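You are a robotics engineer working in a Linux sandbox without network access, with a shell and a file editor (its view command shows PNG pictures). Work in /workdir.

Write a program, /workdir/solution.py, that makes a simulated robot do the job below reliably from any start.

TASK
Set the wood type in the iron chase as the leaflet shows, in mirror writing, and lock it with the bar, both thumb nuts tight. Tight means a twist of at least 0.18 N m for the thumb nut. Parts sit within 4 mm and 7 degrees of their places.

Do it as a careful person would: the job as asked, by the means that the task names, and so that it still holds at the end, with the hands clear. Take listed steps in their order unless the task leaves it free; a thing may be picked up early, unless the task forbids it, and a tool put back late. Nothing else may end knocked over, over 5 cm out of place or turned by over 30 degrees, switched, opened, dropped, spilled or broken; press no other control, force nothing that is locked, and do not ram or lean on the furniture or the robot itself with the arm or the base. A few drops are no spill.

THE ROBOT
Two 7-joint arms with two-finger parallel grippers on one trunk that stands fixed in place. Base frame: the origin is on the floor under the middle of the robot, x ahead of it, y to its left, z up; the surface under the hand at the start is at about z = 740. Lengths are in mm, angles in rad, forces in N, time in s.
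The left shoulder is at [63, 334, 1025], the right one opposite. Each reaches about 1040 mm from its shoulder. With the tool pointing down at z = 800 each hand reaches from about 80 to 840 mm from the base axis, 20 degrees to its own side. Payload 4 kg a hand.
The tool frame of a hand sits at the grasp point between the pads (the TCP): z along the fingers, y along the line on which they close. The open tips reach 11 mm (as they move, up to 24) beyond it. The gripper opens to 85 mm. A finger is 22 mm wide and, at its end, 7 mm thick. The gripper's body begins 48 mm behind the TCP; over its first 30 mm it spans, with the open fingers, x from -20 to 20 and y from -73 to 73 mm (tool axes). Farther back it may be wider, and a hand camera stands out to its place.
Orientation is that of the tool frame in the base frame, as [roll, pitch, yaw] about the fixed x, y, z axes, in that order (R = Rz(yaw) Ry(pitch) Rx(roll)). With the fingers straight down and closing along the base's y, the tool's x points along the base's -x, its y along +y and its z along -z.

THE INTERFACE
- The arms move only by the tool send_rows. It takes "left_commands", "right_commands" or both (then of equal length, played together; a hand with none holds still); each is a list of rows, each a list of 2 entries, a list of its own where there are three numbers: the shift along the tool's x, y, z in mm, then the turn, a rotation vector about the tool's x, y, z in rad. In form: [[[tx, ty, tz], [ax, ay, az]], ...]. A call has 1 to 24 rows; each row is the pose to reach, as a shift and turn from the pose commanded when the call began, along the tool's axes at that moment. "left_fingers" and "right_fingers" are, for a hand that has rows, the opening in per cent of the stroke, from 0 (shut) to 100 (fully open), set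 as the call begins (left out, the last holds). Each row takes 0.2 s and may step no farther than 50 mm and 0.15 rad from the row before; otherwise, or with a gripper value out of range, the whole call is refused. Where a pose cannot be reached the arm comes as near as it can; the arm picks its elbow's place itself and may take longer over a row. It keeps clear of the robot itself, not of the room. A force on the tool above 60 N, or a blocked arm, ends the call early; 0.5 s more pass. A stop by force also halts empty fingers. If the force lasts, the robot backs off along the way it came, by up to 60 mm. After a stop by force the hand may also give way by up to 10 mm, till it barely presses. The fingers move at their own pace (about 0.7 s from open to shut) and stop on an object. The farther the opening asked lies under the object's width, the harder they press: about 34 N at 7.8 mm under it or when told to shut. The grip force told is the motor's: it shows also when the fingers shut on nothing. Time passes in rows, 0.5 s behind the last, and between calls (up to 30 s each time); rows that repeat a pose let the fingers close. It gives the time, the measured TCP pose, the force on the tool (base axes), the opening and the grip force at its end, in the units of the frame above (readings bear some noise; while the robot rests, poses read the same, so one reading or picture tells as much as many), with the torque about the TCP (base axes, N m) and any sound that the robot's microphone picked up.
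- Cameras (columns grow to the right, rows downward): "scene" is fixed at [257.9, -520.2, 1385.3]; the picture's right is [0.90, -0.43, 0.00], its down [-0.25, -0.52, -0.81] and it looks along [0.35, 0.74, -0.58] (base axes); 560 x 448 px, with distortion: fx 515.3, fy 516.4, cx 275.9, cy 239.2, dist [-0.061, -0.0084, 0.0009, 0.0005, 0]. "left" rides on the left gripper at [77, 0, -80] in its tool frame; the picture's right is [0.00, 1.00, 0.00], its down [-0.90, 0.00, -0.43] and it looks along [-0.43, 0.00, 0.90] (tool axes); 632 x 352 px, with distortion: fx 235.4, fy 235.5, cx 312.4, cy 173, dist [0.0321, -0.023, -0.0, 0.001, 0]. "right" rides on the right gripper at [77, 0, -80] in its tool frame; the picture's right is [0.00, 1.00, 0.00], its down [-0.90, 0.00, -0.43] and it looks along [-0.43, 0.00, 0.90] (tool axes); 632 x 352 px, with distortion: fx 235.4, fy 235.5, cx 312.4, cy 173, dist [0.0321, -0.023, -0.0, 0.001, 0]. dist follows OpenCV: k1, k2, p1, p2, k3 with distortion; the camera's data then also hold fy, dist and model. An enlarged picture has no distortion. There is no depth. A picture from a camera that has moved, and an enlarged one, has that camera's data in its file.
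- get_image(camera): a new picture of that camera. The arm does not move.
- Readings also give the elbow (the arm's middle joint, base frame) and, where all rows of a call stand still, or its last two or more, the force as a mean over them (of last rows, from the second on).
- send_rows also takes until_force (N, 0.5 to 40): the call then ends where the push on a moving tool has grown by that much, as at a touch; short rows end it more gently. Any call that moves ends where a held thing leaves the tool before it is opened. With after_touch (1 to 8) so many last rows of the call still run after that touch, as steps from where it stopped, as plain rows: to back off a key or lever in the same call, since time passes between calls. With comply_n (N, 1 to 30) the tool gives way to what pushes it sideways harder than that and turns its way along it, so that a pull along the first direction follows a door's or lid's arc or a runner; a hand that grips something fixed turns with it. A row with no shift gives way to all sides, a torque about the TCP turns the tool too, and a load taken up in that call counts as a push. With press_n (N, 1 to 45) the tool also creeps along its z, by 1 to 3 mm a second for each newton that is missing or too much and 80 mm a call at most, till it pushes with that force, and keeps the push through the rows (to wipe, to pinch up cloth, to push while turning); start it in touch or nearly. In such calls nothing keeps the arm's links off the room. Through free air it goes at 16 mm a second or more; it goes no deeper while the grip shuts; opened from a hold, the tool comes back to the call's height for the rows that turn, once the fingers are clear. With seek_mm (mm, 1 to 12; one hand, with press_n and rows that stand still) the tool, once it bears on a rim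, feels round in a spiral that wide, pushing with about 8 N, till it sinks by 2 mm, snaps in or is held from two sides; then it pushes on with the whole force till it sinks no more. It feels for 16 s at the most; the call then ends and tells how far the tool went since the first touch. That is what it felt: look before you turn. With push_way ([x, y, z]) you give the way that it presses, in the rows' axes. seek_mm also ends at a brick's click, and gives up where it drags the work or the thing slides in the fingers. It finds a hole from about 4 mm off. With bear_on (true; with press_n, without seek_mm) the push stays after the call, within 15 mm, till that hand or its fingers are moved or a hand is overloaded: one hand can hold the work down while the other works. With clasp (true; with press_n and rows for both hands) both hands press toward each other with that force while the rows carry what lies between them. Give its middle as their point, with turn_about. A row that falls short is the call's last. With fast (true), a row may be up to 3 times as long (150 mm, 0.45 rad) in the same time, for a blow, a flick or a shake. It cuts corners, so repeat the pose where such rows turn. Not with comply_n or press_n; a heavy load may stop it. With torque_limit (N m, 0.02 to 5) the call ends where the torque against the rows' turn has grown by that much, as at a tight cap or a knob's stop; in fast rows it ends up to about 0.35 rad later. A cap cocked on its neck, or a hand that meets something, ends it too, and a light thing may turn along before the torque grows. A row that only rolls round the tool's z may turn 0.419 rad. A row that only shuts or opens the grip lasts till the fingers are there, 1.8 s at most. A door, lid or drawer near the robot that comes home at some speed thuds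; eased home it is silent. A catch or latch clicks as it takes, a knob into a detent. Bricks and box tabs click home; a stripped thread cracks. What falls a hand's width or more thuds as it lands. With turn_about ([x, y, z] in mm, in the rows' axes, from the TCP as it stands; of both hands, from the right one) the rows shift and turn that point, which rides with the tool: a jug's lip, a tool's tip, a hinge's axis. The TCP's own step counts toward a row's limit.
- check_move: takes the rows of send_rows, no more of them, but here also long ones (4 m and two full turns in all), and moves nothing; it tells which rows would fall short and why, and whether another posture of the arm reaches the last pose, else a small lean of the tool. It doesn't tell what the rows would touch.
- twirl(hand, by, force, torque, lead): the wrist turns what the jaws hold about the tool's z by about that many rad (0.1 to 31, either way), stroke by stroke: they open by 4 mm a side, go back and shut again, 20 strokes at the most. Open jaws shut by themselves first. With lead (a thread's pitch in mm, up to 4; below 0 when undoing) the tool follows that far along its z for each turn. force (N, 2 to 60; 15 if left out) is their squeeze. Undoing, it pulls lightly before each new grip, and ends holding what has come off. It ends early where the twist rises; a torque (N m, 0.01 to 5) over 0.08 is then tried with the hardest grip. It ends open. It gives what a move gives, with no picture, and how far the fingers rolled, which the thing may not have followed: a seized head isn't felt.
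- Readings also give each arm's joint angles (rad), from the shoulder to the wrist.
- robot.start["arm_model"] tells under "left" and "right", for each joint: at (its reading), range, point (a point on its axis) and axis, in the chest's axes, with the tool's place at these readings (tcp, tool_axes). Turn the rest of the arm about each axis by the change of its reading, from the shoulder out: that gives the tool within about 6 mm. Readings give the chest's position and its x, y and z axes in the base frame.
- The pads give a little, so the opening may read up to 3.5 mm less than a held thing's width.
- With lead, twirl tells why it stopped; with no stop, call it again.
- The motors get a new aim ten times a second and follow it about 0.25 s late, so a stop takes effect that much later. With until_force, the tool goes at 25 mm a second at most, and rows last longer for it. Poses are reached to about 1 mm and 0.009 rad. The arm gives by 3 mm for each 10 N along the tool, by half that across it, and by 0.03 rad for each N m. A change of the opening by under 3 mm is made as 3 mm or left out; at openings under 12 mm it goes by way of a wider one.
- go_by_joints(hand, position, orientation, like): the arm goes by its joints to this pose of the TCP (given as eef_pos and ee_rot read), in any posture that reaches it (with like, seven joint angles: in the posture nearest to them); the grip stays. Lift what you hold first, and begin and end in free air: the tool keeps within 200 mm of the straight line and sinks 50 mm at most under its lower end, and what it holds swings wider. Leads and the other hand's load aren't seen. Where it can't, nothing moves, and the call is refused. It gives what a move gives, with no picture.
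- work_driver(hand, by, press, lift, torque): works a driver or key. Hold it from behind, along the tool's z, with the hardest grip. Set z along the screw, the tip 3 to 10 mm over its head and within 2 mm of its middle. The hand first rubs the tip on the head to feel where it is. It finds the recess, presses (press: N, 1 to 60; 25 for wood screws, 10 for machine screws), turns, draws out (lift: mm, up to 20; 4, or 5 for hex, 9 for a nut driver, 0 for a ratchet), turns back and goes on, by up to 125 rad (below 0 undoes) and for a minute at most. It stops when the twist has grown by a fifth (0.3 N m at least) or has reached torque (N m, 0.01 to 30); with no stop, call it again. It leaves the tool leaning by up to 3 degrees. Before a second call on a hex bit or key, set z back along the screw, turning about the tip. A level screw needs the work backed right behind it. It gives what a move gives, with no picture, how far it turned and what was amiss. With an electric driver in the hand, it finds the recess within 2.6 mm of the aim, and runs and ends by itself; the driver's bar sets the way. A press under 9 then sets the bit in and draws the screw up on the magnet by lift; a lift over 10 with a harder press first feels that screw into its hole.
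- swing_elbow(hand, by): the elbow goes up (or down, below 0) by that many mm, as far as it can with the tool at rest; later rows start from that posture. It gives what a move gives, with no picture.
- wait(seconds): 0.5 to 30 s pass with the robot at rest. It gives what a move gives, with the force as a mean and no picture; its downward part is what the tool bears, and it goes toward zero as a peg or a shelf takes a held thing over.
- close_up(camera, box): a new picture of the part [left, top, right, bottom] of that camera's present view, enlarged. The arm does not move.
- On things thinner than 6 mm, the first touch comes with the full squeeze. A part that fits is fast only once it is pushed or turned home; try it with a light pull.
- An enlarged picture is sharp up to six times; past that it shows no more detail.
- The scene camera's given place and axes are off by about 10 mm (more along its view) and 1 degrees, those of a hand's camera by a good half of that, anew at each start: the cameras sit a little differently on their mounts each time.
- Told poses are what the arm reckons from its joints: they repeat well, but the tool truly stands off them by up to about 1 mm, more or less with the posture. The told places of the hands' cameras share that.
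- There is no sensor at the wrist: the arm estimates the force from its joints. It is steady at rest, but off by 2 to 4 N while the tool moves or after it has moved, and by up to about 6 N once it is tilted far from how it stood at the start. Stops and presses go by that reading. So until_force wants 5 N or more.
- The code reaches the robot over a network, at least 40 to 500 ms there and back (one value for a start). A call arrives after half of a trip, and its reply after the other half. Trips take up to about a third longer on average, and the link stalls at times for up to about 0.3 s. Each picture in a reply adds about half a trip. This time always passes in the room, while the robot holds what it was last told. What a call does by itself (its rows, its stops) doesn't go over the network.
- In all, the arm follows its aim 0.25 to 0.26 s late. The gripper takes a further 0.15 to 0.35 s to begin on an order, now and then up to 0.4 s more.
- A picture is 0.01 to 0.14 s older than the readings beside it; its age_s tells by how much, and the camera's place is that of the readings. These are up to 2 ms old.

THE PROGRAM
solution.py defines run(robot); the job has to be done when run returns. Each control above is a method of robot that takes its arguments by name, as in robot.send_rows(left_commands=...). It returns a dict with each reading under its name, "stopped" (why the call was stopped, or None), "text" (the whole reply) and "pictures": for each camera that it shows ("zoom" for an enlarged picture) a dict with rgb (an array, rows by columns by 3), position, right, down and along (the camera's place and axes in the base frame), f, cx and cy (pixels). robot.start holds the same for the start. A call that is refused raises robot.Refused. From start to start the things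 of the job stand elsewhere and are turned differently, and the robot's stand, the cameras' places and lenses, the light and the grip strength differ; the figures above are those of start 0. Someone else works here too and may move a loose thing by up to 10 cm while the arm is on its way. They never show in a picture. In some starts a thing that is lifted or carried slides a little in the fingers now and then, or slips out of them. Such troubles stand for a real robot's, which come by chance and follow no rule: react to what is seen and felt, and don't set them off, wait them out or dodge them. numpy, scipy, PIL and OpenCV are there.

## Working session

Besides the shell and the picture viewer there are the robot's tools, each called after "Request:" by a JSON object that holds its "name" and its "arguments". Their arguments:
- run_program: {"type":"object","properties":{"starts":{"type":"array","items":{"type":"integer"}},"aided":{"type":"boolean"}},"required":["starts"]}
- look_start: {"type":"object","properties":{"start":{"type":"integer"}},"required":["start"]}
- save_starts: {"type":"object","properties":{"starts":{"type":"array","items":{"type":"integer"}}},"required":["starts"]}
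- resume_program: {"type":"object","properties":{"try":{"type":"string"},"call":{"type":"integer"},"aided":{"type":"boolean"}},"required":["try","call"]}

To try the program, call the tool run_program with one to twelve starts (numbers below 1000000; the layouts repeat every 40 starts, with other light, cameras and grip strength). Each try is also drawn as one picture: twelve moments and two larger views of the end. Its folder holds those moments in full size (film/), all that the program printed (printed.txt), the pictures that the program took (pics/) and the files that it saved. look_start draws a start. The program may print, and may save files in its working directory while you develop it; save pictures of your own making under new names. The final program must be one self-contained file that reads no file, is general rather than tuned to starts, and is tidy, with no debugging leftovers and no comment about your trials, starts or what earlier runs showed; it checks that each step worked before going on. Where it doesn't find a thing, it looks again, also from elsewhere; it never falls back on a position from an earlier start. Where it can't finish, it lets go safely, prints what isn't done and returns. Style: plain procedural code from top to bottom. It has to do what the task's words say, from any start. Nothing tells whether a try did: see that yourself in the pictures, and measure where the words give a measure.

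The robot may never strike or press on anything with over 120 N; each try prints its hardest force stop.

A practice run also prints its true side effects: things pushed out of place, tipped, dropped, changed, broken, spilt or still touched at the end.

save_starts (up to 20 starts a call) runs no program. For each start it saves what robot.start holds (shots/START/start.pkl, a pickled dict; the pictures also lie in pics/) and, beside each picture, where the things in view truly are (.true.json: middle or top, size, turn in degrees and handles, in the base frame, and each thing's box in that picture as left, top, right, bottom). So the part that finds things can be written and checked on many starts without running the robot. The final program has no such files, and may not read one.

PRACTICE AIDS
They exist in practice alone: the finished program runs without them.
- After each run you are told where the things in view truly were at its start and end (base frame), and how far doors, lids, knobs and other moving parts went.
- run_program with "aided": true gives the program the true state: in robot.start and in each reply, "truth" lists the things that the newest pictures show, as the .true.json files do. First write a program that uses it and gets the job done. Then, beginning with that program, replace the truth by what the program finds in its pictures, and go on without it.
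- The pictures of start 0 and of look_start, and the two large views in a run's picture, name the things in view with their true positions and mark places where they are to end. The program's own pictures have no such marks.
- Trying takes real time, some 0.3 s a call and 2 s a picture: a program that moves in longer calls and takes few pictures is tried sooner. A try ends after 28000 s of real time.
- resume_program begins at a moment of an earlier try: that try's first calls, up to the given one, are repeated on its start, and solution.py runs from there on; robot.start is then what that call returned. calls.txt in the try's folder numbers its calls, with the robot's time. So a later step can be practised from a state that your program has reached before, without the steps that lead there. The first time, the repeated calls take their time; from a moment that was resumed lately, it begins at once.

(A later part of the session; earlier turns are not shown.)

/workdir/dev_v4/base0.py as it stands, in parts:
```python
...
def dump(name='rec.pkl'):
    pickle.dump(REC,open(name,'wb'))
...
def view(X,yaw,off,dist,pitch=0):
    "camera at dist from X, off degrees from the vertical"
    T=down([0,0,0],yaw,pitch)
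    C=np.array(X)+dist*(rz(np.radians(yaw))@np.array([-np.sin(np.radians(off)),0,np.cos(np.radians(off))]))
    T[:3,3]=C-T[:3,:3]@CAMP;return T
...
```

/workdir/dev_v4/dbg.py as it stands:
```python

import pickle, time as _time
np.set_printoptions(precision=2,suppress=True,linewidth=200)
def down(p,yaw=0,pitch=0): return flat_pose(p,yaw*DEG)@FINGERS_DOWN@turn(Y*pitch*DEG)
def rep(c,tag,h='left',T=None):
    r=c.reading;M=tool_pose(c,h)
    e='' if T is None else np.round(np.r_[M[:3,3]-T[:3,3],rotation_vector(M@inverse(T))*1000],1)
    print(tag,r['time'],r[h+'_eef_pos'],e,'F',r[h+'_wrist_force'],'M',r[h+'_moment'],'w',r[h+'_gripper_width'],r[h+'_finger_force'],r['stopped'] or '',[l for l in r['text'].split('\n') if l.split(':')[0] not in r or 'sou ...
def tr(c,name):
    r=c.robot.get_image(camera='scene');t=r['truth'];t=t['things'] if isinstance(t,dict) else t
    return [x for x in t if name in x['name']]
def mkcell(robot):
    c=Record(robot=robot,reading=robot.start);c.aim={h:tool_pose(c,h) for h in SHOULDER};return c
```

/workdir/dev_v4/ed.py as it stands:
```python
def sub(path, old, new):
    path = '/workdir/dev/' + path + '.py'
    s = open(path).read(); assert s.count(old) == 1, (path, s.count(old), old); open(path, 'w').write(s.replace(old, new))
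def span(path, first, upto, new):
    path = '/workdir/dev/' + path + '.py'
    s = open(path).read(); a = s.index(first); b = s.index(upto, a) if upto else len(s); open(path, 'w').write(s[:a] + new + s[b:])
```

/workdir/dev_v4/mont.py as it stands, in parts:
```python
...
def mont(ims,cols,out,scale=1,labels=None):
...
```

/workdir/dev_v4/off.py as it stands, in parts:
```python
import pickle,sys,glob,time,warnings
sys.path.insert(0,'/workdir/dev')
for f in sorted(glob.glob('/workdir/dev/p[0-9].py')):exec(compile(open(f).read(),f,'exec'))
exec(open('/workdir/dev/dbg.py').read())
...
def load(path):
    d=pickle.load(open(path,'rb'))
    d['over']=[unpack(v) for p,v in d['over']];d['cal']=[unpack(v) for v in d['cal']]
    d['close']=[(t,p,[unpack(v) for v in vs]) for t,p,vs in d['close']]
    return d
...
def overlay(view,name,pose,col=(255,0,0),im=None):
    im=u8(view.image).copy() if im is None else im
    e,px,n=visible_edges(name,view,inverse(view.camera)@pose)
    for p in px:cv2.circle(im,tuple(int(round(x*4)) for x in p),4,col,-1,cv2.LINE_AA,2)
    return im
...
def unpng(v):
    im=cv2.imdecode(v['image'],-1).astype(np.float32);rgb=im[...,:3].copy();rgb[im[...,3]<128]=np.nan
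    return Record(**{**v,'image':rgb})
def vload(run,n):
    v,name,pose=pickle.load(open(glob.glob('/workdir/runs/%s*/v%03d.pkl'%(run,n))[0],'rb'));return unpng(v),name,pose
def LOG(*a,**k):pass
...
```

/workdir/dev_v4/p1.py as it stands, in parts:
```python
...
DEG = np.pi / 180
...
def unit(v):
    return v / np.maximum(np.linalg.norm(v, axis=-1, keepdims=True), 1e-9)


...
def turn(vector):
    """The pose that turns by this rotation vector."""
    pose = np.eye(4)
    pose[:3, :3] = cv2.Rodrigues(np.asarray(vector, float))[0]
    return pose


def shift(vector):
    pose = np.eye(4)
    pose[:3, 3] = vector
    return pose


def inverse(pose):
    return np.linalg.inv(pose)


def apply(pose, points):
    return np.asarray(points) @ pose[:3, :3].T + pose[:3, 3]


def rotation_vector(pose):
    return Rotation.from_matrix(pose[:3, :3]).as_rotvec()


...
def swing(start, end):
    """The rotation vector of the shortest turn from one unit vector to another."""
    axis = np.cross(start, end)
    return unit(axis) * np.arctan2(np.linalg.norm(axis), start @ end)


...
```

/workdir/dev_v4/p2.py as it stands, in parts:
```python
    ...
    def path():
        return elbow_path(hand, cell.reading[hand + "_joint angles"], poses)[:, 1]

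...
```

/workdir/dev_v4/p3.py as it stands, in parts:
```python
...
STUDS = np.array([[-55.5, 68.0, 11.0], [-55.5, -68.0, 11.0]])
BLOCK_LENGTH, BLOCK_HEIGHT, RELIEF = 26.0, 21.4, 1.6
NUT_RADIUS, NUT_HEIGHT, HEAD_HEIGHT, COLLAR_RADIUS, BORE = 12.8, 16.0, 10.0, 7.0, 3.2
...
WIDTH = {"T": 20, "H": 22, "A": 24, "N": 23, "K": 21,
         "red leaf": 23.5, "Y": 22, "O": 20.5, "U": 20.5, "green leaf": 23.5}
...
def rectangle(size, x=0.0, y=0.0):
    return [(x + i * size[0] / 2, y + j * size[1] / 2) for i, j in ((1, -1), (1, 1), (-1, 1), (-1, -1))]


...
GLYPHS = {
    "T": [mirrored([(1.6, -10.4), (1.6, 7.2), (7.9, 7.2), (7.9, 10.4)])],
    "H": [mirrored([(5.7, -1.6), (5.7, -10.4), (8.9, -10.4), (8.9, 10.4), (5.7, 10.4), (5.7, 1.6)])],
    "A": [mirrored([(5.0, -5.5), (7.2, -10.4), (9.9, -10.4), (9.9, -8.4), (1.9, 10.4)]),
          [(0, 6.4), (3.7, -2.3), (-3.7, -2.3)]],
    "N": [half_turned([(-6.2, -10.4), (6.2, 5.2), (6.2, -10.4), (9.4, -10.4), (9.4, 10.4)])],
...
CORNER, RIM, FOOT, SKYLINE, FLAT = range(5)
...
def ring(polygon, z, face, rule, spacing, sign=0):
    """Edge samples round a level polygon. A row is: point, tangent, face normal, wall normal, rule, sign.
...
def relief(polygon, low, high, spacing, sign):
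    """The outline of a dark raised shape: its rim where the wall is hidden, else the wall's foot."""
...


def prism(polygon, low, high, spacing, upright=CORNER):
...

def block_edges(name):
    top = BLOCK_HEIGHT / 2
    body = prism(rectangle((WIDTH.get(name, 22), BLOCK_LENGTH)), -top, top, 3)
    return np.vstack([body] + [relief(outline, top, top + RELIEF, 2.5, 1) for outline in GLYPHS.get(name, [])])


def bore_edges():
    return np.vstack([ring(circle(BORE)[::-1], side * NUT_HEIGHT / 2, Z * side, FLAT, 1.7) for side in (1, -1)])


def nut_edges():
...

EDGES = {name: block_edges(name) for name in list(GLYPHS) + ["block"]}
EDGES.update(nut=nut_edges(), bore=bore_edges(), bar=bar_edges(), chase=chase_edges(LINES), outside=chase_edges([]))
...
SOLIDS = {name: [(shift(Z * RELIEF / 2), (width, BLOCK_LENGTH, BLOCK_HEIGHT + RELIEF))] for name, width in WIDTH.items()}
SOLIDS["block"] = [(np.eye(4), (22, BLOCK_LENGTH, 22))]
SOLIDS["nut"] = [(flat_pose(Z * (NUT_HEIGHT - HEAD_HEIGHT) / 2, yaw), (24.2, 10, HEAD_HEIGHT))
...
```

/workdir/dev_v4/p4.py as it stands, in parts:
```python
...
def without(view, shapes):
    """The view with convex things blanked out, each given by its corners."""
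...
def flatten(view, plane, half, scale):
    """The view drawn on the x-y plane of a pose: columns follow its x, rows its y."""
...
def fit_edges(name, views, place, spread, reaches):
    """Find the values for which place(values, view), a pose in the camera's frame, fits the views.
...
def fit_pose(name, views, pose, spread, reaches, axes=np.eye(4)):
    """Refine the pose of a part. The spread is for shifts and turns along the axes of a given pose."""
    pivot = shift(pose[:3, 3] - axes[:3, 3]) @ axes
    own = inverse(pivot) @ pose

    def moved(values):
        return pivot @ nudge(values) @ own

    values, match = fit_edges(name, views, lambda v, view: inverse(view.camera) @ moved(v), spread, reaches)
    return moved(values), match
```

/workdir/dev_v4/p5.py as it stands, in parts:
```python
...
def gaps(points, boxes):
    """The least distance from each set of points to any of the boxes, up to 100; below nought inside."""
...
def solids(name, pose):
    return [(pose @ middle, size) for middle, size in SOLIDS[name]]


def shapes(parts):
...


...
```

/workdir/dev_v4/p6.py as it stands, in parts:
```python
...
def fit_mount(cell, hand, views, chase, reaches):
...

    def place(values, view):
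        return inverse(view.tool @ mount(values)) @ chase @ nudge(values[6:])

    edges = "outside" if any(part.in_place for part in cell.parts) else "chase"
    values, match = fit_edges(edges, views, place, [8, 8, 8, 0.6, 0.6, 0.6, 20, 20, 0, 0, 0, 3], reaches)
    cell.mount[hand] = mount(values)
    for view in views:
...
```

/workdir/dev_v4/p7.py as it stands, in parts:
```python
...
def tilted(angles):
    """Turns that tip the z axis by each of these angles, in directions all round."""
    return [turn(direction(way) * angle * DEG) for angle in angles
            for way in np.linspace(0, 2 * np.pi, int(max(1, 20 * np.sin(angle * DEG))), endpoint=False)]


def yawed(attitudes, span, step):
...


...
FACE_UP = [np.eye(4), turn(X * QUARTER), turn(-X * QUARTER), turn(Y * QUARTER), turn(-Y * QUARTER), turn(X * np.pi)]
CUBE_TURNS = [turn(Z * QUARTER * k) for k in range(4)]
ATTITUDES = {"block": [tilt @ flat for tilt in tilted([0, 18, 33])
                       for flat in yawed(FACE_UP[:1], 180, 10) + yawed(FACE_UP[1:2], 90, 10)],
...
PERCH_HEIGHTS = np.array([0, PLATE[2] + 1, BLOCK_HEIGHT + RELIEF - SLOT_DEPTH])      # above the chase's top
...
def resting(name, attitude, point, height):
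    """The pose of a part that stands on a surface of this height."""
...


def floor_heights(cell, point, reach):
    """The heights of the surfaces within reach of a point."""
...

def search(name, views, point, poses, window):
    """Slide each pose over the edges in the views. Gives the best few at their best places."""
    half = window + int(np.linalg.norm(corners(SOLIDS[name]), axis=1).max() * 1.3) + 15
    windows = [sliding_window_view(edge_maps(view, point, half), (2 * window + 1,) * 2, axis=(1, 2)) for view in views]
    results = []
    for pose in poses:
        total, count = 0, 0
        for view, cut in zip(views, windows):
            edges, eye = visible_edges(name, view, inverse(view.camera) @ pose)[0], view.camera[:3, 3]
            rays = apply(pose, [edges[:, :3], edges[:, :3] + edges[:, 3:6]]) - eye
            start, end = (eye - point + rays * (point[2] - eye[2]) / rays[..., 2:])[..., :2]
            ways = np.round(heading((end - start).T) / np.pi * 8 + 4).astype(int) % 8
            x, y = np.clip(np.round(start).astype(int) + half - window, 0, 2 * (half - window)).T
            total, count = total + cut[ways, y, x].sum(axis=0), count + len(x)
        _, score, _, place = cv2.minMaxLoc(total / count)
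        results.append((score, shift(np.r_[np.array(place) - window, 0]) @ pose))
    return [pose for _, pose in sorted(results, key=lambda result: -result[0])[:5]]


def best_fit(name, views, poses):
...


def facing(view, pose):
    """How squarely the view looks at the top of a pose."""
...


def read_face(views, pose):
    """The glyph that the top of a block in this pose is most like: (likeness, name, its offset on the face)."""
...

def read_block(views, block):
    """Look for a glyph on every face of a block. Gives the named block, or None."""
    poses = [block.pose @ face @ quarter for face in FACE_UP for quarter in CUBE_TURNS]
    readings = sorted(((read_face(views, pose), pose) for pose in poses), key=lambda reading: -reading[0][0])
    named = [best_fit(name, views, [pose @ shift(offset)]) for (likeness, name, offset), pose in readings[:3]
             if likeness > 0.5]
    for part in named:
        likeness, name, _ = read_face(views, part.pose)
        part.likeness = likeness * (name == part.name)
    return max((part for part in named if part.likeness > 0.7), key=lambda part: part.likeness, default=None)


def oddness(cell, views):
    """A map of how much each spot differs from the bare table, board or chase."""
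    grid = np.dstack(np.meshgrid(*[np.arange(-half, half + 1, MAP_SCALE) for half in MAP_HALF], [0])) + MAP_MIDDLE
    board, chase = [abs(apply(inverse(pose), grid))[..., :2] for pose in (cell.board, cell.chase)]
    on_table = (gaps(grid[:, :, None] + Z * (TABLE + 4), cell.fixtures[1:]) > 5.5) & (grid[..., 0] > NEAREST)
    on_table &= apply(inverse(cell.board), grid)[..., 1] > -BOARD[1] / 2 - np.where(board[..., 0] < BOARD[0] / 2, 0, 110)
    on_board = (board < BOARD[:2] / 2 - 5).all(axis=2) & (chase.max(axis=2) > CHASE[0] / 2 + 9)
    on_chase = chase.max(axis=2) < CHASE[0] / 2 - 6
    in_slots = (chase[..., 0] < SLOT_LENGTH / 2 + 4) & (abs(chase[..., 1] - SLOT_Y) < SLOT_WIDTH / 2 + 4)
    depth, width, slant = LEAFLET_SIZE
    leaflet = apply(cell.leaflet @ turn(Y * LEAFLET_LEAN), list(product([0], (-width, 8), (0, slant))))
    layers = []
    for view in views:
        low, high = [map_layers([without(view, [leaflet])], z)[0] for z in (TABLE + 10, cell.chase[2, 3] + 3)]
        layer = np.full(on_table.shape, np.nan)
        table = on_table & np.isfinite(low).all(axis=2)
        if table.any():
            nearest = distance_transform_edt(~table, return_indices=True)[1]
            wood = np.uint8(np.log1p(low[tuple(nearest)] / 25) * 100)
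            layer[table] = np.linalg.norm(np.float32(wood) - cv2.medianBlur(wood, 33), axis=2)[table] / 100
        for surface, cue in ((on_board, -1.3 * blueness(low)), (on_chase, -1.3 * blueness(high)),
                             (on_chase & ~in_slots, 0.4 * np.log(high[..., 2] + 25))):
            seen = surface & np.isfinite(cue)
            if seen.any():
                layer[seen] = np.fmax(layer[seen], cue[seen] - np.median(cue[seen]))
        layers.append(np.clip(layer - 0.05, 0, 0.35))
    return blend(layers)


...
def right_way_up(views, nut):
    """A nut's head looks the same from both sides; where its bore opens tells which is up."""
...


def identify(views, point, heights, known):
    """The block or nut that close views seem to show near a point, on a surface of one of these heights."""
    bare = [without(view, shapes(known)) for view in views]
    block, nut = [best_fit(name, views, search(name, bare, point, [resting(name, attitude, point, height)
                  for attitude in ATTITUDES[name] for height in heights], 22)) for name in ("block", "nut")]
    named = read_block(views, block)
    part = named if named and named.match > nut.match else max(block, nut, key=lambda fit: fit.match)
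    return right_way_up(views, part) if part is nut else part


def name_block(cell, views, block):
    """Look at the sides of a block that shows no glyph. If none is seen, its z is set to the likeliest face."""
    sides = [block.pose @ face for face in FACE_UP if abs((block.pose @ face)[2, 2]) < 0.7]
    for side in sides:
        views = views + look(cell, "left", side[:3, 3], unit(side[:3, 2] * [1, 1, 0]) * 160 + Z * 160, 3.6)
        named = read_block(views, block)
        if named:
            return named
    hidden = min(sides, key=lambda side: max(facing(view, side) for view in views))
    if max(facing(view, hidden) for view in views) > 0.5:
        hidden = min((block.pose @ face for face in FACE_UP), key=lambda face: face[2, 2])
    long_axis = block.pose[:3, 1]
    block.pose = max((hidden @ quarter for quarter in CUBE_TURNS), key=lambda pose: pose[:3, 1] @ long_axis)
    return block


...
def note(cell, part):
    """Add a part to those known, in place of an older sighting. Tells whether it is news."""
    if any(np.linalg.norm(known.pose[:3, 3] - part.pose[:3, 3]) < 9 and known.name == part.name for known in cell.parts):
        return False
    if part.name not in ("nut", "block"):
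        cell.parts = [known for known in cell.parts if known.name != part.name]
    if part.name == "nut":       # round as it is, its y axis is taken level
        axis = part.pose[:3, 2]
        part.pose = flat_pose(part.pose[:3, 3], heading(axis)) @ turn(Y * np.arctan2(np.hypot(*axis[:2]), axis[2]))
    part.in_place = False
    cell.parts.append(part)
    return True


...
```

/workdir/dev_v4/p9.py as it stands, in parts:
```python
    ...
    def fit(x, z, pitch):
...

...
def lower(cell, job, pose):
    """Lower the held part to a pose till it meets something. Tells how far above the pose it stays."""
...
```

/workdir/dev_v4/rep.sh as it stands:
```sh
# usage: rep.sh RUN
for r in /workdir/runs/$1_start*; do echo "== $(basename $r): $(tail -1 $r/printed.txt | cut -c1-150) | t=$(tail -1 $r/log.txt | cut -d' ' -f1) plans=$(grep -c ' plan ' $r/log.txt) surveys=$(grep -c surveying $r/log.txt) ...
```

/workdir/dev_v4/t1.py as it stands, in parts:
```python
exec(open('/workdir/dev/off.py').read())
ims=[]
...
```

View /workdir/pics/a.png

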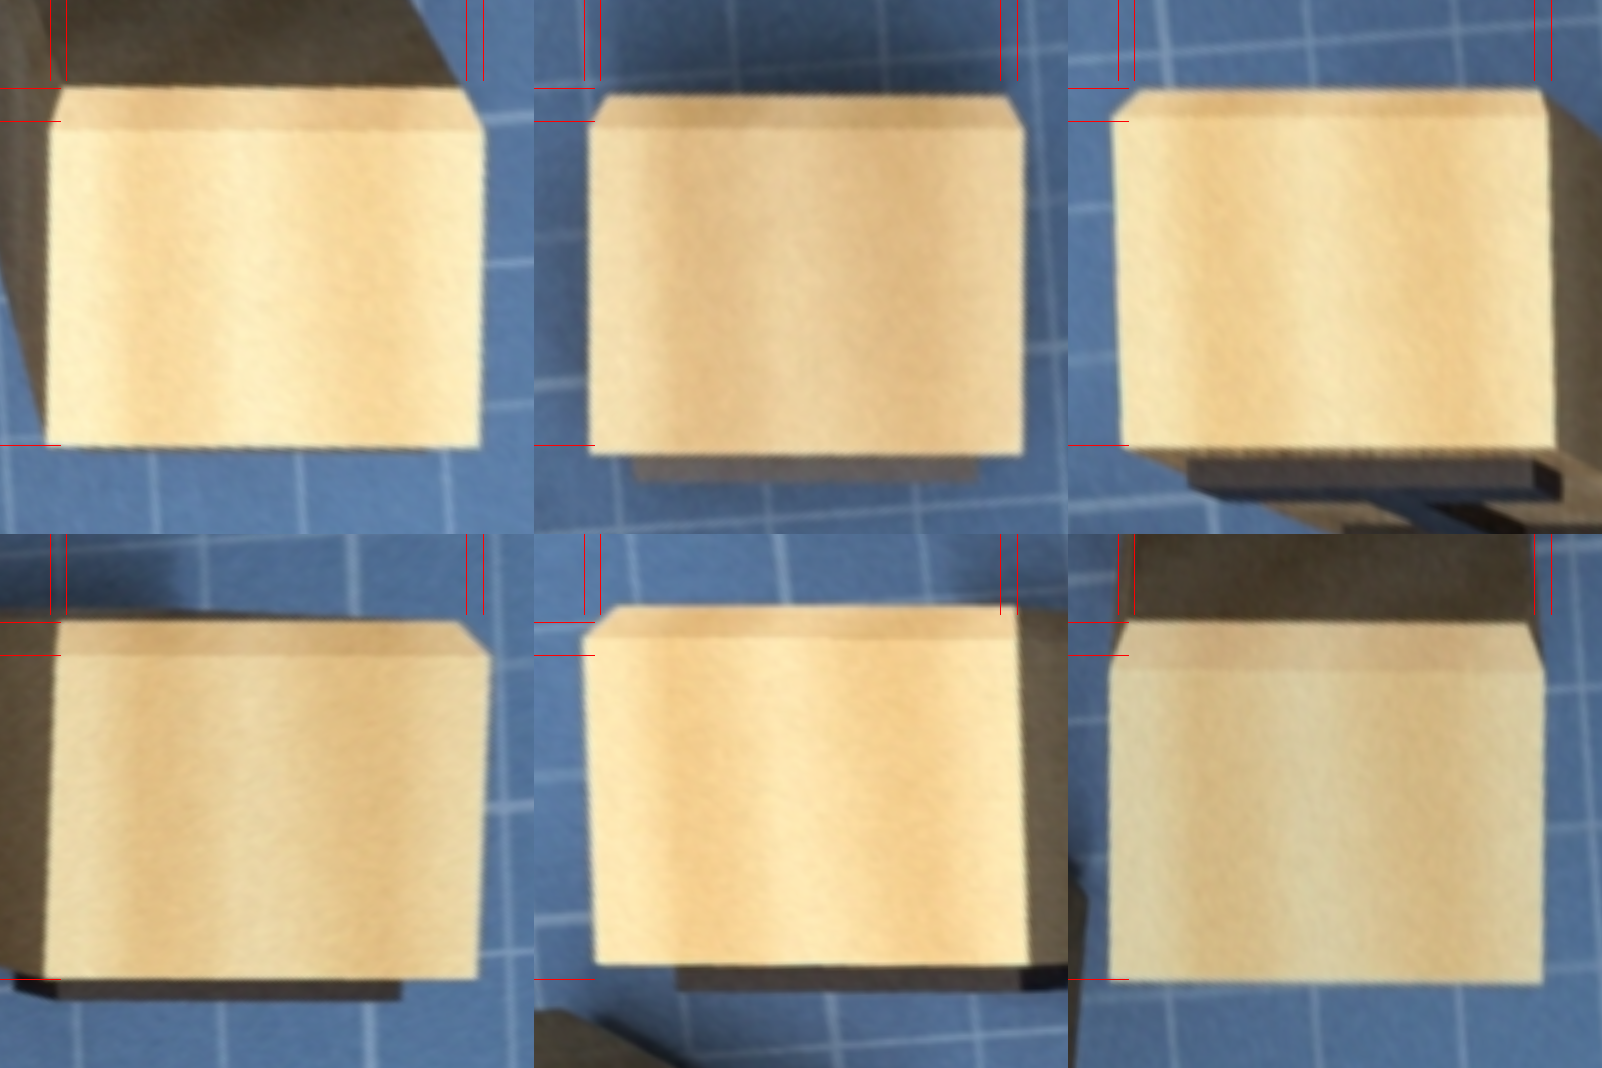

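```bash
cd /workdir; export OMP_NUM_THREADS=1; cat > /tmp/e.py <<'E'
import sys; sys.path.insert(0,'/workdir/dev'); from ed import *
sub('p3','BLOCK_LENGTH, BLOCK_HEIGHT, RELIEF = 26.0, 21.4, 1.6','BLOCK_LENGTH, BLOCK_HEIGHT, RELIEF, BEVEL = 26.0, 21.4, 1.6, 2.0\nANY_BLOCK = np.array([22.0, BLOCK_LENGTH, 22.0])      # one whose glyph has not been seen')
span('p3','def block_edges(name):','def bore_edges():','''def block_edges(name):
    top, size = BLOCK_HEIGHT / 2, np.array([WIDTH[name], BLOCK_LENGTH])
    body, foot = prism(rectangle(size), BEVEL - top, top, 3), ring(rectangle(size - BEVEL), -top, -Z, CORNER, 3)
    knee = body[:, 8] < 0        # where the bevel round the foot begins
    body[knee, 6:9], body[knee, 12] = unit(2 * body[knee, 9:12] - Z), SKYLINE
    foot[:, 9:12] = unit(2 * foot[:, 9:12] - Z)
    return np.vstack([body, foot] + [relief(outline, top, top + RELIEF, 2.5, 1) for outline in GLYPHS[name]])


''')
sub('p3','''EDGES = {name: block_edges(name) for name in list(GLYPHS) + ["block"]}''','''EDGES = {name: block_edges(name) for name in GLYPHS}
EDGES["block"] = prism(rectangle(ANY_BLOCK), -ANY_BLOCK[2] / 2, ANY_BLOCK[2] / 2, 3)''')
sub('p3','[(np.eye(4), (22, BLOCK_LENGTH, 22))]','[(np.eye(4), ANY_BLOCK)]')
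sub('p4','''    values, match = fit_edges(name, views, lambda v, view: inverse(view.camera) @ moved(v), spread, reaches)
''','''    def place(values, view):
        return inverse(view.camera) @ moved(values) @ np.diag(1 + np.r_[values[6:] / ANY_BLOCK, 0])

    stretch = np.array([1, 0, 1]) * (name == "block")      # its width is not known, nor which side it lies on
    values, match = fit_edges(name, views, place, np.r_[spread, stretch], reaches)
''')
E
python3 /tmp/e.py; cat dev/ed.py | head -20
cat > /tmp/b.py <<'E'
import sys
src=open('/workdir/dev/off.py').read()
if sys.argv[1]=='old': src=src.replace("'/workdir/dev/p[0-9].py'","'/workdir/dev_v4/p[0-9].py'")
exec(src)
import re
res={'pick':[],'grip':[],'sits':[]}
for r in sorted(glob.glob('/workdir/runs/03[08]_start*')):
    for l in open(r+'/log.txt'):
        m=re.match(r'\d+ (pick|grip|sits) .*m(\S+) #(\d+)',l)
        if not m or float(m[2])<.4: continue
        v,name,pose=pickle.load(open(r+'/v%03d.pkl'%int(m[3]),'rb'))
        if name not in GLYPHS: continue
        v=unpng(v)
        if m[1]=='grip': p,ma=fit_pose(name,[v],pose,[4,.6,1.5,.6,6,.6],[3,2,1.4,1],v.tool); rel=inverse(v.tool)@p; d=np.r_[rel[:3,3]-(inverse(v.tool)@pose)[:3,3], rotation_vector(inverse(v.tool)@p@inverse(pose)@v.tool)/DEG]
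        elif m[1]=='pick': p,ma=fit_pose(name,[v],pose,[3,3,.5,.5,.5,2],[3,2.2,1.5,1.2]); d=np.r_[apply(inverse(v.tool),p[:3,3])-apply(inverse(v.tool),pose[:3,3]), rotation_vector(inverse(v.tool)@p@inverse(pose)@v.tool)/DEG]
        else: p,ma=fit_pose(name,[v],pose,[3,3,2,3,3,3],[3,2,1.4,1]); d=np.r_[p[:3,3]-pose[:3,3],rotation_vector(p)[:2]/DEG,0]
        res[m[1]].append(np.r_[ma,d,np.arccos(min(1,abs(p[2,2])))/DEG])
np.set_printoptions(precision=2,suppress=True,linewidth=200)
for k,a in res.items():
    a=np.array(a);print(sys.argv[1],k,len(a),'median',np.median(a,0),'p10/p90',np.percentile(a,10,0),np.percentile(a,90,0))
E
python3 /tmp/b.py old & python3 /tmp/b.py new; wait
```

```text
def sub(path, old, new):
    path = '/workdir/dev/' + path + '.py'
    s = open(path).read(); assert s.count(old) == 1, (path, s.count(old), old); open(path, 'w').write(s.replace(old, new))
def span(path, first, upto, new):
    path = '/workdir/dev/' + path + '.py'
    s = open(path).read(); a = s.index(first); b = s.index(upto, a) if upto else len(s); open(path, 'w').write(s[:a] + new + s[b:])
old pick 198 median [ 0.83  0.03 -0.   -0.1   0.01 -0.08 -0.    0.53] p10/p90 [ 0.7  -0.02 -0.01 -0.2  -0.07 -0.23 -0.05  0.19] [ 0.92  0.09  0.01  0.03  0.09  0.02  0.03 27.89]
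old grip 168 median [ 0.81 -0.16  0.01  0.23 -0.   -0.    0.01  1.47] p10/p90 [ 0.72 -0.42 -0.1  -0.17 -0.11 -0.26 -0.09  0.52] [0.89 0.12 0.08 0.55 0.08 0.17 0.11 2.66]
old sits 481 median [ 0.75  0.01  0.    0.27 -0.15 -0.6   0.    2.54] p10/p90 [ 0.57 -0.07 -0.14 -0.01 -3.02 -3.15  0.    0.57] [0.87 0.14 0.14 0.65 2.22 2.65 0.   3.54]
new pick 198 median [ 0.87  0.08 -0.   -0.12  0.   -0.02 -0.01  0.45] p10/p90 [ 0.72 -0.02 -0.02 -0.25 -0.08 -0.19 -0.07  0.16] [ 0.96  0.19  0.01 -0.01  0.08  0.13  0.07 28.09]
new grip 168 median [ 0.87  0.85  0.02 -0.56 -0.03  1.65  0.01  0.57] p10/p90 [ 0.75 -0.06 -0.2  -1.2  -0.17 -0.19 -0.11  0.23] [0.93 1.38 0.13 0.15 0.11 2.32 0.13 1.52]
new sits 481 median [ 0.76  0.02  0.01  0.34 -0.02 -0.31  0.    2.5 ] p10/p90 [ 0.58 -0.12 -0.21  0.01 -2.87 -3.28  0.    0.42] [0.88 0.21 0.34 0.73 2.07 2.62 0.   3.51]
```

```bash
cd /workdir; export OMP_NUM_THREADS=1; cat > /tmp/e.py <<'E'
import sys; sys.path.insert(0,'/workdir/dev'); from ed import *
span('p7','def read_block(views, block):','def oddness(','''def fit_named(name, views, pose):
    """Fit a named block from about this pose, also tipped a little or set level, and higher or lower."""
    point, attitude = pose[:3, 3], shift(-pose[:3, 3]) @ pose
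    top = max(((attitude @ face)[:3, 2] for face in FACE_UP), key=lambda normal: normal[2])
    poses = [shift(point + Z * rise) @ turn(Z * yaw * DEG) @ tilt @ attitude for rise, yaw, tilt
             in product(range(-6, 7, 2), (-5, 0, 5), tilted([0, 12]) + [turn(swing(top, Z))])]
    return best_fit(name, views, [pose] + search(name, views, point, poses, 8)[:2])


def read_block(views, block):
    """Look for a glyph on every face of a block. Gives the named block, or None."""
    poses = [block.pose @ face @ quarter for face in FACE_UP for quarter in CUBE_TURNS]
    readings = sorted(((read_face(views, pose), pose) for pose in poses), key=lambda reading: -reading[0][0])
    named = [fit_named(name, views, pose @ shift(offset)) for (likeness, name, offset), pose in readings[:3]
             if likeness > 0.5]
    for part in named:
        likeness, name, _ = read_face(views, part.pose)
        part.likeness = likeness * (name == part.name)
    return max((part for part in named if part.likeness > 0.7), key=lambda part: part.likeness, default=None)


''')
E
python3 /tmp/e.py
cat > dev/reg.py <<'E'
# usage: reg.py old|new tag part nparts [glob]
import sys
src=open('/workdir/dev/off.py').read()
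if sys.argv[1]=='old': src=src.replace("'/workdir/dev/p[0-9].py'","'/workdir/dev_v4/p[0-9].py'")
exec(src)
fs=sorted(glob.glob(sys.argv[5] if len(sys.argv)>5 else '/workdir/runs/03[0468]_start*/id*.pkl'))[int(sys.argv[3])::int(sys.argv[4])]
out={}
_rb=read_block; last={}
def read_block(views,block):
    r=_rb(views,block); last.update(block=block,named=r); return r
for f in fs:
    st,vs,pt=pickle.load(open(f,'rb')); vs=[unpng(v) for v in vs]; cell=Record(**st)
    perched=pt[2]>cell.chase[2,3]+15
    hs=cell.chase[2,3]+PERCH_HEIGHTS if perched else floor_heights(cell,pt,30)
    t=time.process_time(); p=identify(vs,pt,hs,[] if perched else cell.parts); t=time.process_time()-t
    n=last['named']; rg=None
    if n:
        view=max(vs,key=lambda v:facing(v,n.pose)); face=flatten(view,n.pose@shift(Z*(BLOCK_HEIGHT/2+RELIEF*.7)),(12.25,14.25),.5); rg=face[24:34,20:30].mean(axis=(0,1))
    out[f[14:]]=dict(name=p.name,pose=p.pose,match=p.match,block=last['block'].match,named=n and (n.name,n.match,n.likeness),rg=rg,perched=perched,t=t,
        near=min([np.linalg.norm(k.pose[:3,3]-p.pose[:3,3]) for k in cell.parts] or [999]))
pickle.dump(out,open('/tmp/reg_%s_%s.pkl'%(sys.argv[2],sys.argv[3]),'wb'))
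E
(python3 dev/reg.py old old 0 1 > /tmp/o.txt 2>&1; python3 dev/reg.py new n1 2 3 >> /tmp/o.txt 2>&1) & (python3 dev/reg.py new n1 0 3;python3 dev/reg.py new n1 1 3) > /tmp/n.txt 2>&1; wait; cat /tmp/o.txt /tmp/n.txt
```

```text
Still running in the background as job /tmp/bash_jobs.1000/38156a395633 (pid 9915).
```

```bash
cd /workdir; cat /tmp/o.txt /tmp/n.txt; cat > dev/cmp.py <<'E'
import pickle,glob,sys,numpy as np
np.set_printoptions(precision=1,suppress=True)
def ld(t):
    d={}
    for f in glob.glob('/tmp/reg_%s_*.pkl'%t): d.update(pickle.load(open(f,'rb')))
    return d
a,b=ld(sys.argv[1]),ld(sys.argv[2])
def ok(r): return r['match']>(.56 if r['perched'] else .43)
def s(r): return '%s %.2f %s t%d b%.2f %s'%(r['name'],r['match'],r['pose'][:3,3],np.degrees(np.arccos(min(1,r['pose'][2,2]))),r['block'],r['named'] and '%s %.2f L%.2f'%r['named'])
print(len(a),len(b),'time',np.mean([r['t'] for r in a.values()]),np.mean([r['t'] for r in b.values()]))
for k in sorted(b):
    if k in a and (ok(a[k])!=ok(b[k]) or ok(b[k]) and (a[k]['name']!=b[k]['name'] or np.linalg.norm(a[k]['pose'][:3,3]-b[k]['pose'][:3,3])>1.5)):
        print(k[:-4].replace('_start','/').replace('/id','/'),'P' if b[k]['perched'] else '','near%d'%b[k]['near'],'|',s(a[k])[:40],'|',s(b[k]))
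for d in a,b:
    n=np.array([(r['named'][1],r['named'][2],r['named'][1]/r['block']) for r in d.values() if r['named'] and not r['perched']])
    print(len(n),np.percentile(n,[0,1,2,5,10,50],axis=0).T.round(2).tolist())
E
python3 dev/cmp.py old n1
```

```text
751 751 time 1.4947026457882824 1.8679914862410125
034/46/0088  near114 | H 0.62 [ 640.  -110.   760.2] t0 b0.66 H | H 0.73 [ 639.4 -110.9  761.9] t0 b0.72 H 0.73 L0.98
036/49/0402  near116 | K 0.76 [514.1 226.4 760.7] t90 b0.65 K 0 | block 0.75 [514.1 226.2 760.7] t2 b0.75 None
036/54/0313  near37 | H 0.76 [545.9 229.7 776.7] t22 b0.36 H 0 | block 0.30 [552.7 237.4 763.6] t24 b0.30 None
036/56/0129  near91 | block 0.49 [446.  232.4 751.4] t89 b0.49 | block 0.72 [445.6 232.7 753.3] t90 b0.72 None
036/56/0418 P near1 | block 0.39 [610.7   4.1 778.5] t3 b0.39  | red leaf 0.58 [610.4   5.1 768.7] t2 b0.45 red leaf 0.58 L0.91
036/56/0475 P near0 | block 0.40 [610.4   4.1 779.1] t4 b0.40  | red leaf 0.70 [610.4   4.8 768.5] t0 b0.45 red leaf 0.70 L0.89
036/56/0499 P near28 | A 0.36 [659.3  44.1 786.3] t57 b0.38 A 0 | Y 0.77 [636.   22.7 785.3] t57 b0.40 Y 0.77 L0.94
036/56/0536 P near0 | block 0.39 [610.2   3.8 778.9] t4 b0.39  | red leaf 0.70 [610.3   4.7 768.3] t0 b0.46 red leaf 0.70 L0.91
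038/59/0801 P near0 | red leaf 0.29 [612.5   6.5 781.6] t32 b0 | red leaf 0.61 [612.8   2.9 768.7] t1 b0.44 red leaf 0.61 L0.91
038/60/0434  near47 | U 0.74 [534.6 119.3 767.1] t35 b0.39 U 0 | U 0.29 [536.6 120.2 764.3] t9 b0.41 U 0.29 L0.80
038/62/0474  near102 | T 0.44 [378.4 134.5 749.9] t90 b0.67 T 0 | T 0.42 [378.2 135.  750.3] t91 b0.69 T 0.42 L0.71
038/62/0589  near102 | block 0.62 [380.8 133.8 750.9] t0 b0.62  | T 0.44 [378.2 134.8 750.2] t91 b0.66 T 0.44 L0.71
038/64/0063  near272 | green leaf 0.37 [487.5 -83.9 763.8] t18  | green leaf 0.57 [491.3 -83.3 760.5] t0 b0.61 green leaf 0.57 L0.90
038/64/0069  near403 | N 0.49 [ 721.3 -109.6  761.7] t11 b0.51  | N 0.67 [ 723.4 -109.6  759.9] t0 b0.55 N 0.67 L0.96
038/64/0434 P near1 | T 0.40 [658.9   1.  777.3] t6 b0.42 T 0. | T 0.56 [659.    2.4 769.2] t8 b0.43 T 0.56 L0.98
038/64/0476  near99 | green leaf 0.38 [487.4 -83.7 764. ] t18  | green leaf 0.71 [490.9 -83.  760.4] t0 b0.70 green leaf 0.71 L0.90
422 [[0.21, 0.44, 0.52, 0.6, 0.64, 0.78], [0.71, 0.74, 0.76, 0.83, 0.91, 0.97], [0.66, 0.84, 0.94, 0.99, 1.04, 1.27]]
420 [[0.25, 0.46, 0.53, 0.62, 0.67, 0.8], [0.71, 0.74, 0.77, 0.82, 0.91, 0.97], [0.6, 0.88, 0.91, 0.94, 0.96, 1.05]]
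```

```bash
cd /workdir; export OMP_NUM_THREADS=1; cat > dev/showid.py <<'E'
import sys
exec(open('/workdir/dev/off.py').read())
ims=[]
for a in sys.argv[1:]:
    r,s,n=a.split('/')
    st,vs,pt=pickle.load(open('/workdir/runs/%s_start%s/id%s.pkl'%(r,s,n),'rb'))
    vs=[unpng(v) for v in vs]; cell=Record(**st)
    perched=pt[2]>cell.chase[2,3]+15
    hs=cell.chase[2,3]+PERCH_HEIGHTS if perched else floor_heights(cell,pt,30)
    t=time.time();p=identify(vs,pt,hs,[] if perched else cell.parts)
    print(a,p.name,round(p.match,2),p.pose[:3,3].round(1),round(np.arccos(p.pose[2,2])/DEG),pt,[round(h) for h in hs],round(time.time()-t,1))
    ims+=[overlay(v,p.name,p.pose)[:,116:516] for v in vs]+[np.zeros((352,400,3),np.uint8)]*(3-len(vs))
mont(ims,6 if len(ims)>9 else 3,'/workdir/pics/a.png',0.8 if len(ims)>9 else 1)
E
python3 dev/showid.py 036/54/0313 038/60/0434 036/49/0402 038/62/0474 038/59/0546 038/59/0644
```

```text
036/54/0313 block 0.3 [552.7 237.4 763.6] 24 [560. 230. 777.] [749, 767] 3.4
038/60/0434 U 0.29 [536.6 120.2 764.3] 10 [540. 120. 777.] [749, 767] 3.0
036/49/0402 block 0.75 [514.1 226.2 760.7] 2 [515. 225. 759.] [749] 1.5
038/62/0474 T 0.42 [378.2 135.  750.3] 91 [386. 148. 750.] [740] 2.1
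038/59/0546 nut 0.26 [618.   55.3 769.2] 72 [616.  56. 777.] [758, 767] 2.4
038/59/0644 block 0.41 [613.5  49.3 774.3] 36 [614.  56. 777.] [758, 767] 2.8
```

View /workdir/pics/a.png

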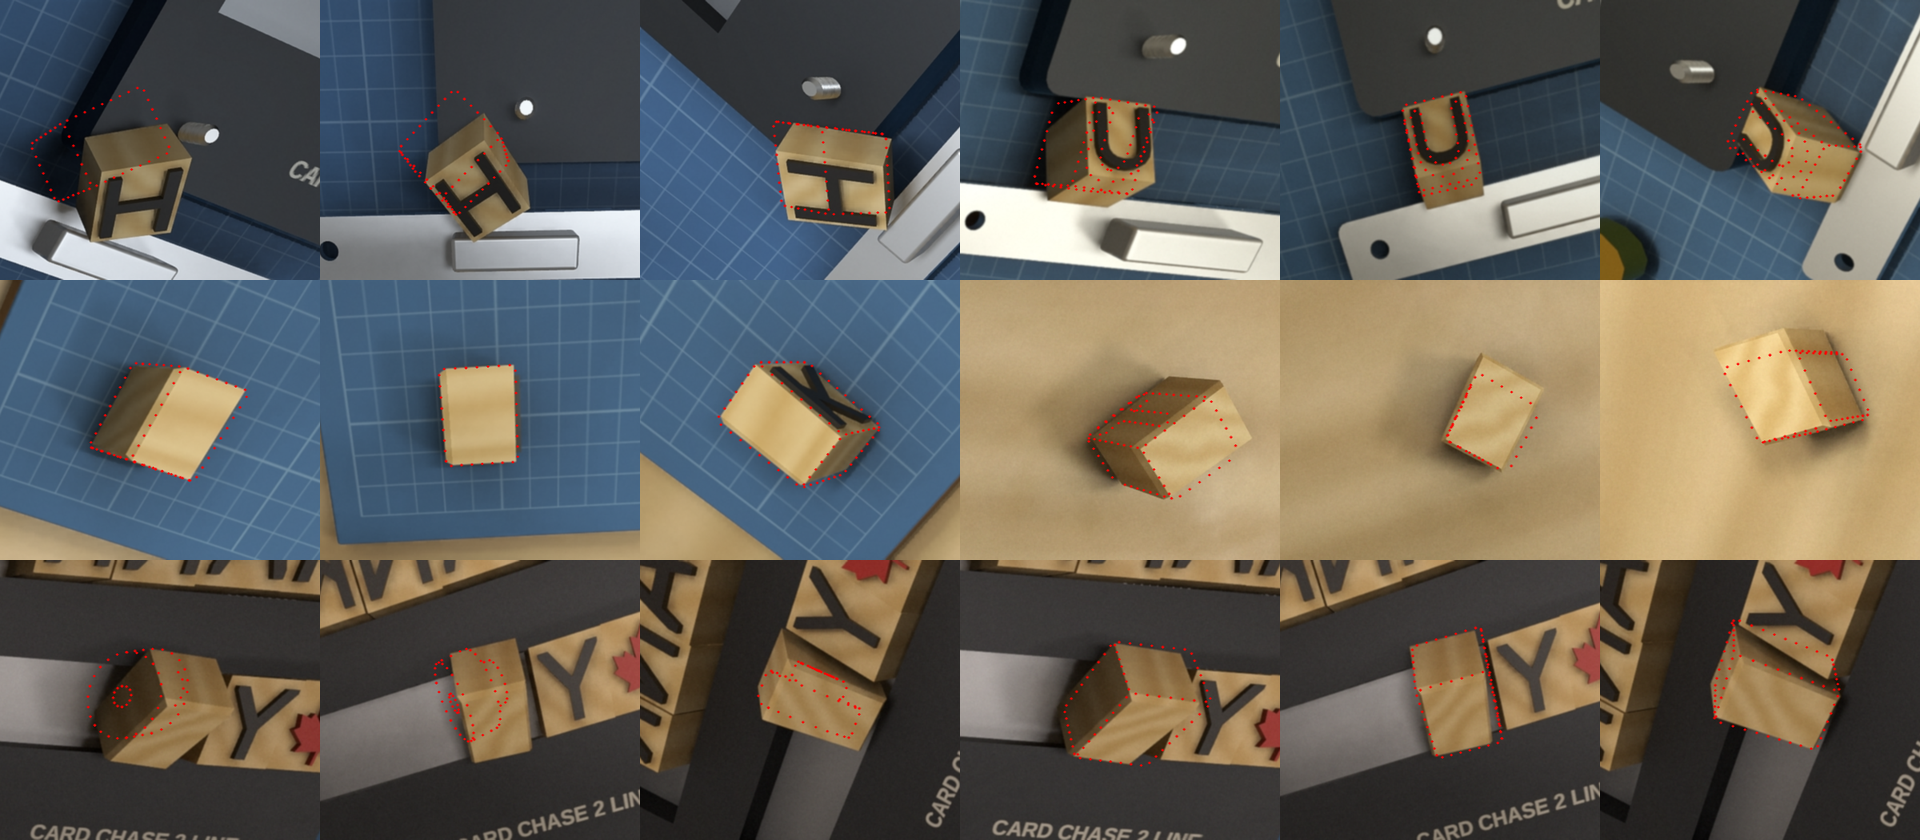

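```bash
cd /workdir; export OMP_NUM_THREADS=1; cat > /tmp/e.py <<'E'
import sys; sys.path.insert(0,'/workdir/dev'); from ed import *
sub('p7','int(max(1, 20 * np.sin(angle * DEG)))','int(max(1, 28 * np.sin(angle * DEG)))')
span('p7','ATTITUDES = {"block"','PERCH_HEIGHTS','''LYING = {"block": yawed(FACE_UP[:1], 180, 10) + yawed(FACE_UP[1:2], 90, 10), "nut": tilted([0, 90, 110, 180])}
LEANING = {"block": [tilt @ flat for tilt in tilted([0, 12, 24, 36, 47]) for flat in LYING["block"]],
           "nut": tilted(range(0, 181, 15))}
''')
sub('p7','def search(name, views, point, poses, window):','def search(name, views, point, poses, window, most=5):')
sub('p7','key=lambda result: -result[0])[:5]]','key=lambda result: -result[0])[:most]]')
sub('p7','poses, 8)[:2])','poses, 8, 2))')
sub('p7','''    return max((part for part in named if part.likeness > 0.7), key=lambda part: part.likeness, default=None)''',
'''    named = [part for part in named if part.likeness > 0.7 and part.match > 0.8 * block.match]
    return max(named, key=lambda part: part.likeness, default=None)''')
span('p7','def identify(','def name_block(','''def identify(views, point, heights, known):
    """The block or nut that close views seem to show near a point, on or between surfaces of these heights."""
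    bare = [without(view, shapes(known)) for view in views]
    for attitudes, levels, most in ((LYING, heights, 5), (LEANING, np.arange(heights[0], heights[-1] + 5, 4), 20)):
        poses = {name: [resting(name, attitude, point, level) for attitude in attitudes[name] for level in levels]
                 for name in attitudes}
        block, nut = [best_fit(name, views, search(name, bare, point, poses[name], 22, most)) for name in poses]
        named = read_block(views, block)
        part = named if named and named.match > nut.match else max(block, nut, key=lambda fit: fit.match)
        if part.match > 0.6:
            break
    return right_way_up(views, part) if part is nut else part


''')
E
python3 /tmp/e.py; python3 dev/showid.py 036/54/0313 038/60/0434 036/49/0402 038/62/0474 038/59/0546 038/59/0644
```

```text
036/54/0313 H 0.79 [546.  229.8 776.7] 23 [560. 230. 777.] [749, 767] 10.6
038/60/0434 U 0.83 [534.5 119.3 767.1] 36 [540. 120. 777.] [749, 767] 17.8
036/49/0402 block 0.75 [514.1 226.2 760.7] 2 [515. 225. 759.] [749] 0.3
038/62/0474 block 0.69 [380.8 134.  750.4] 1 [386. 148. 750.] [740] 0.6
038/59/0546 block 0.62 [613.6  50.9 773.9] 36 [616.  56. 777.] [758, 767] 5.3
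038/59/0644 block 0.59 [613.7  50.9 773.8] 93 [614.  56. 777.] [758, 767] 5.7
```

View /workdir/pics/a.png

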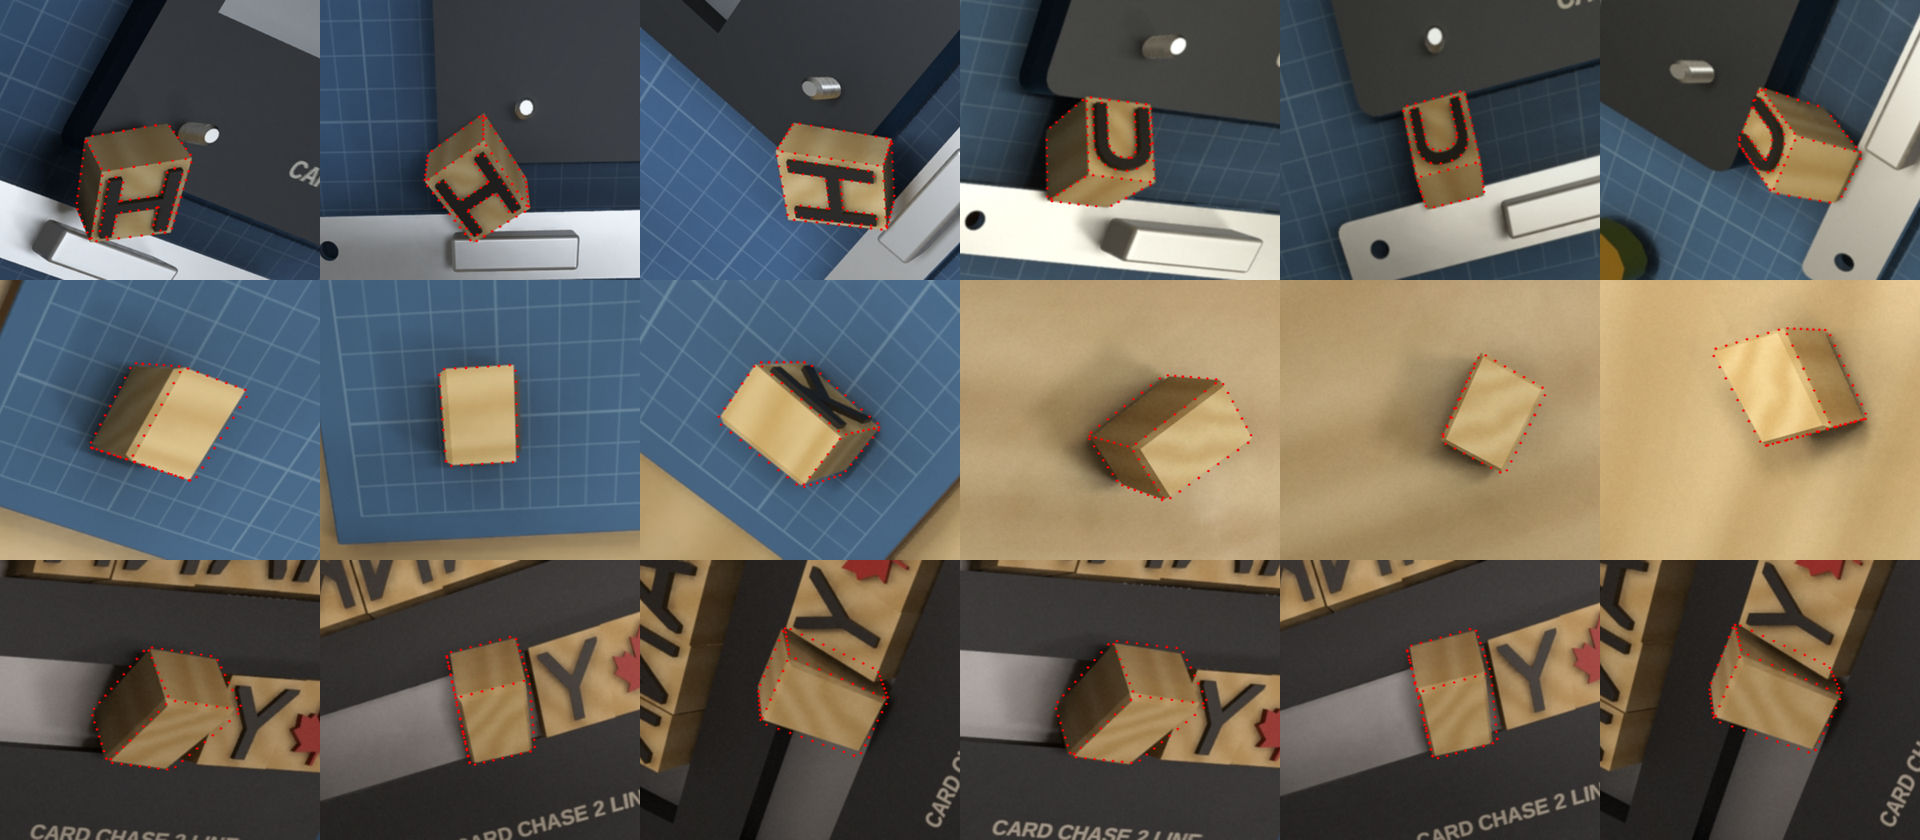

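```bash
cd /workdir; export OMP_NUM_THREADS=1; cat > /tmp/e.py <<'E'
import sys; sys.path.insert(0,'/workdir/dev'); from ed import *
sub('p7','''    if any(np.linalg.norm(known.pose[:3, 3] - part.pose[:3, 3]) < 9 and known.name == part.name for known in cell.parts):
''','''    if any(gaps(part.pose[None, :3, 3], solids(known.name, known.pose)) < 0 for known in cell.parts):
''')
E
python3 /tmp/e.py; sed -i "s/^        near=min/        inside=any(gaps(p.pose[None,:3,3],solids(k.name,k.pose))<0 for k in cell.parts),near=min/" dev/reg.py; python3 dev/reg.py new n2 0 2 > /tmp/o.txt 2>&1 & python3 dev/reg.py new n2 1 2 > /tmp/n.txt 2>&1; wait; cat /tmp/o.txt /tmp/n.txt
```

```text
Still running in the background as job /tmp/bash_jobs.1000/8a723919dcea (pid 10547).
```

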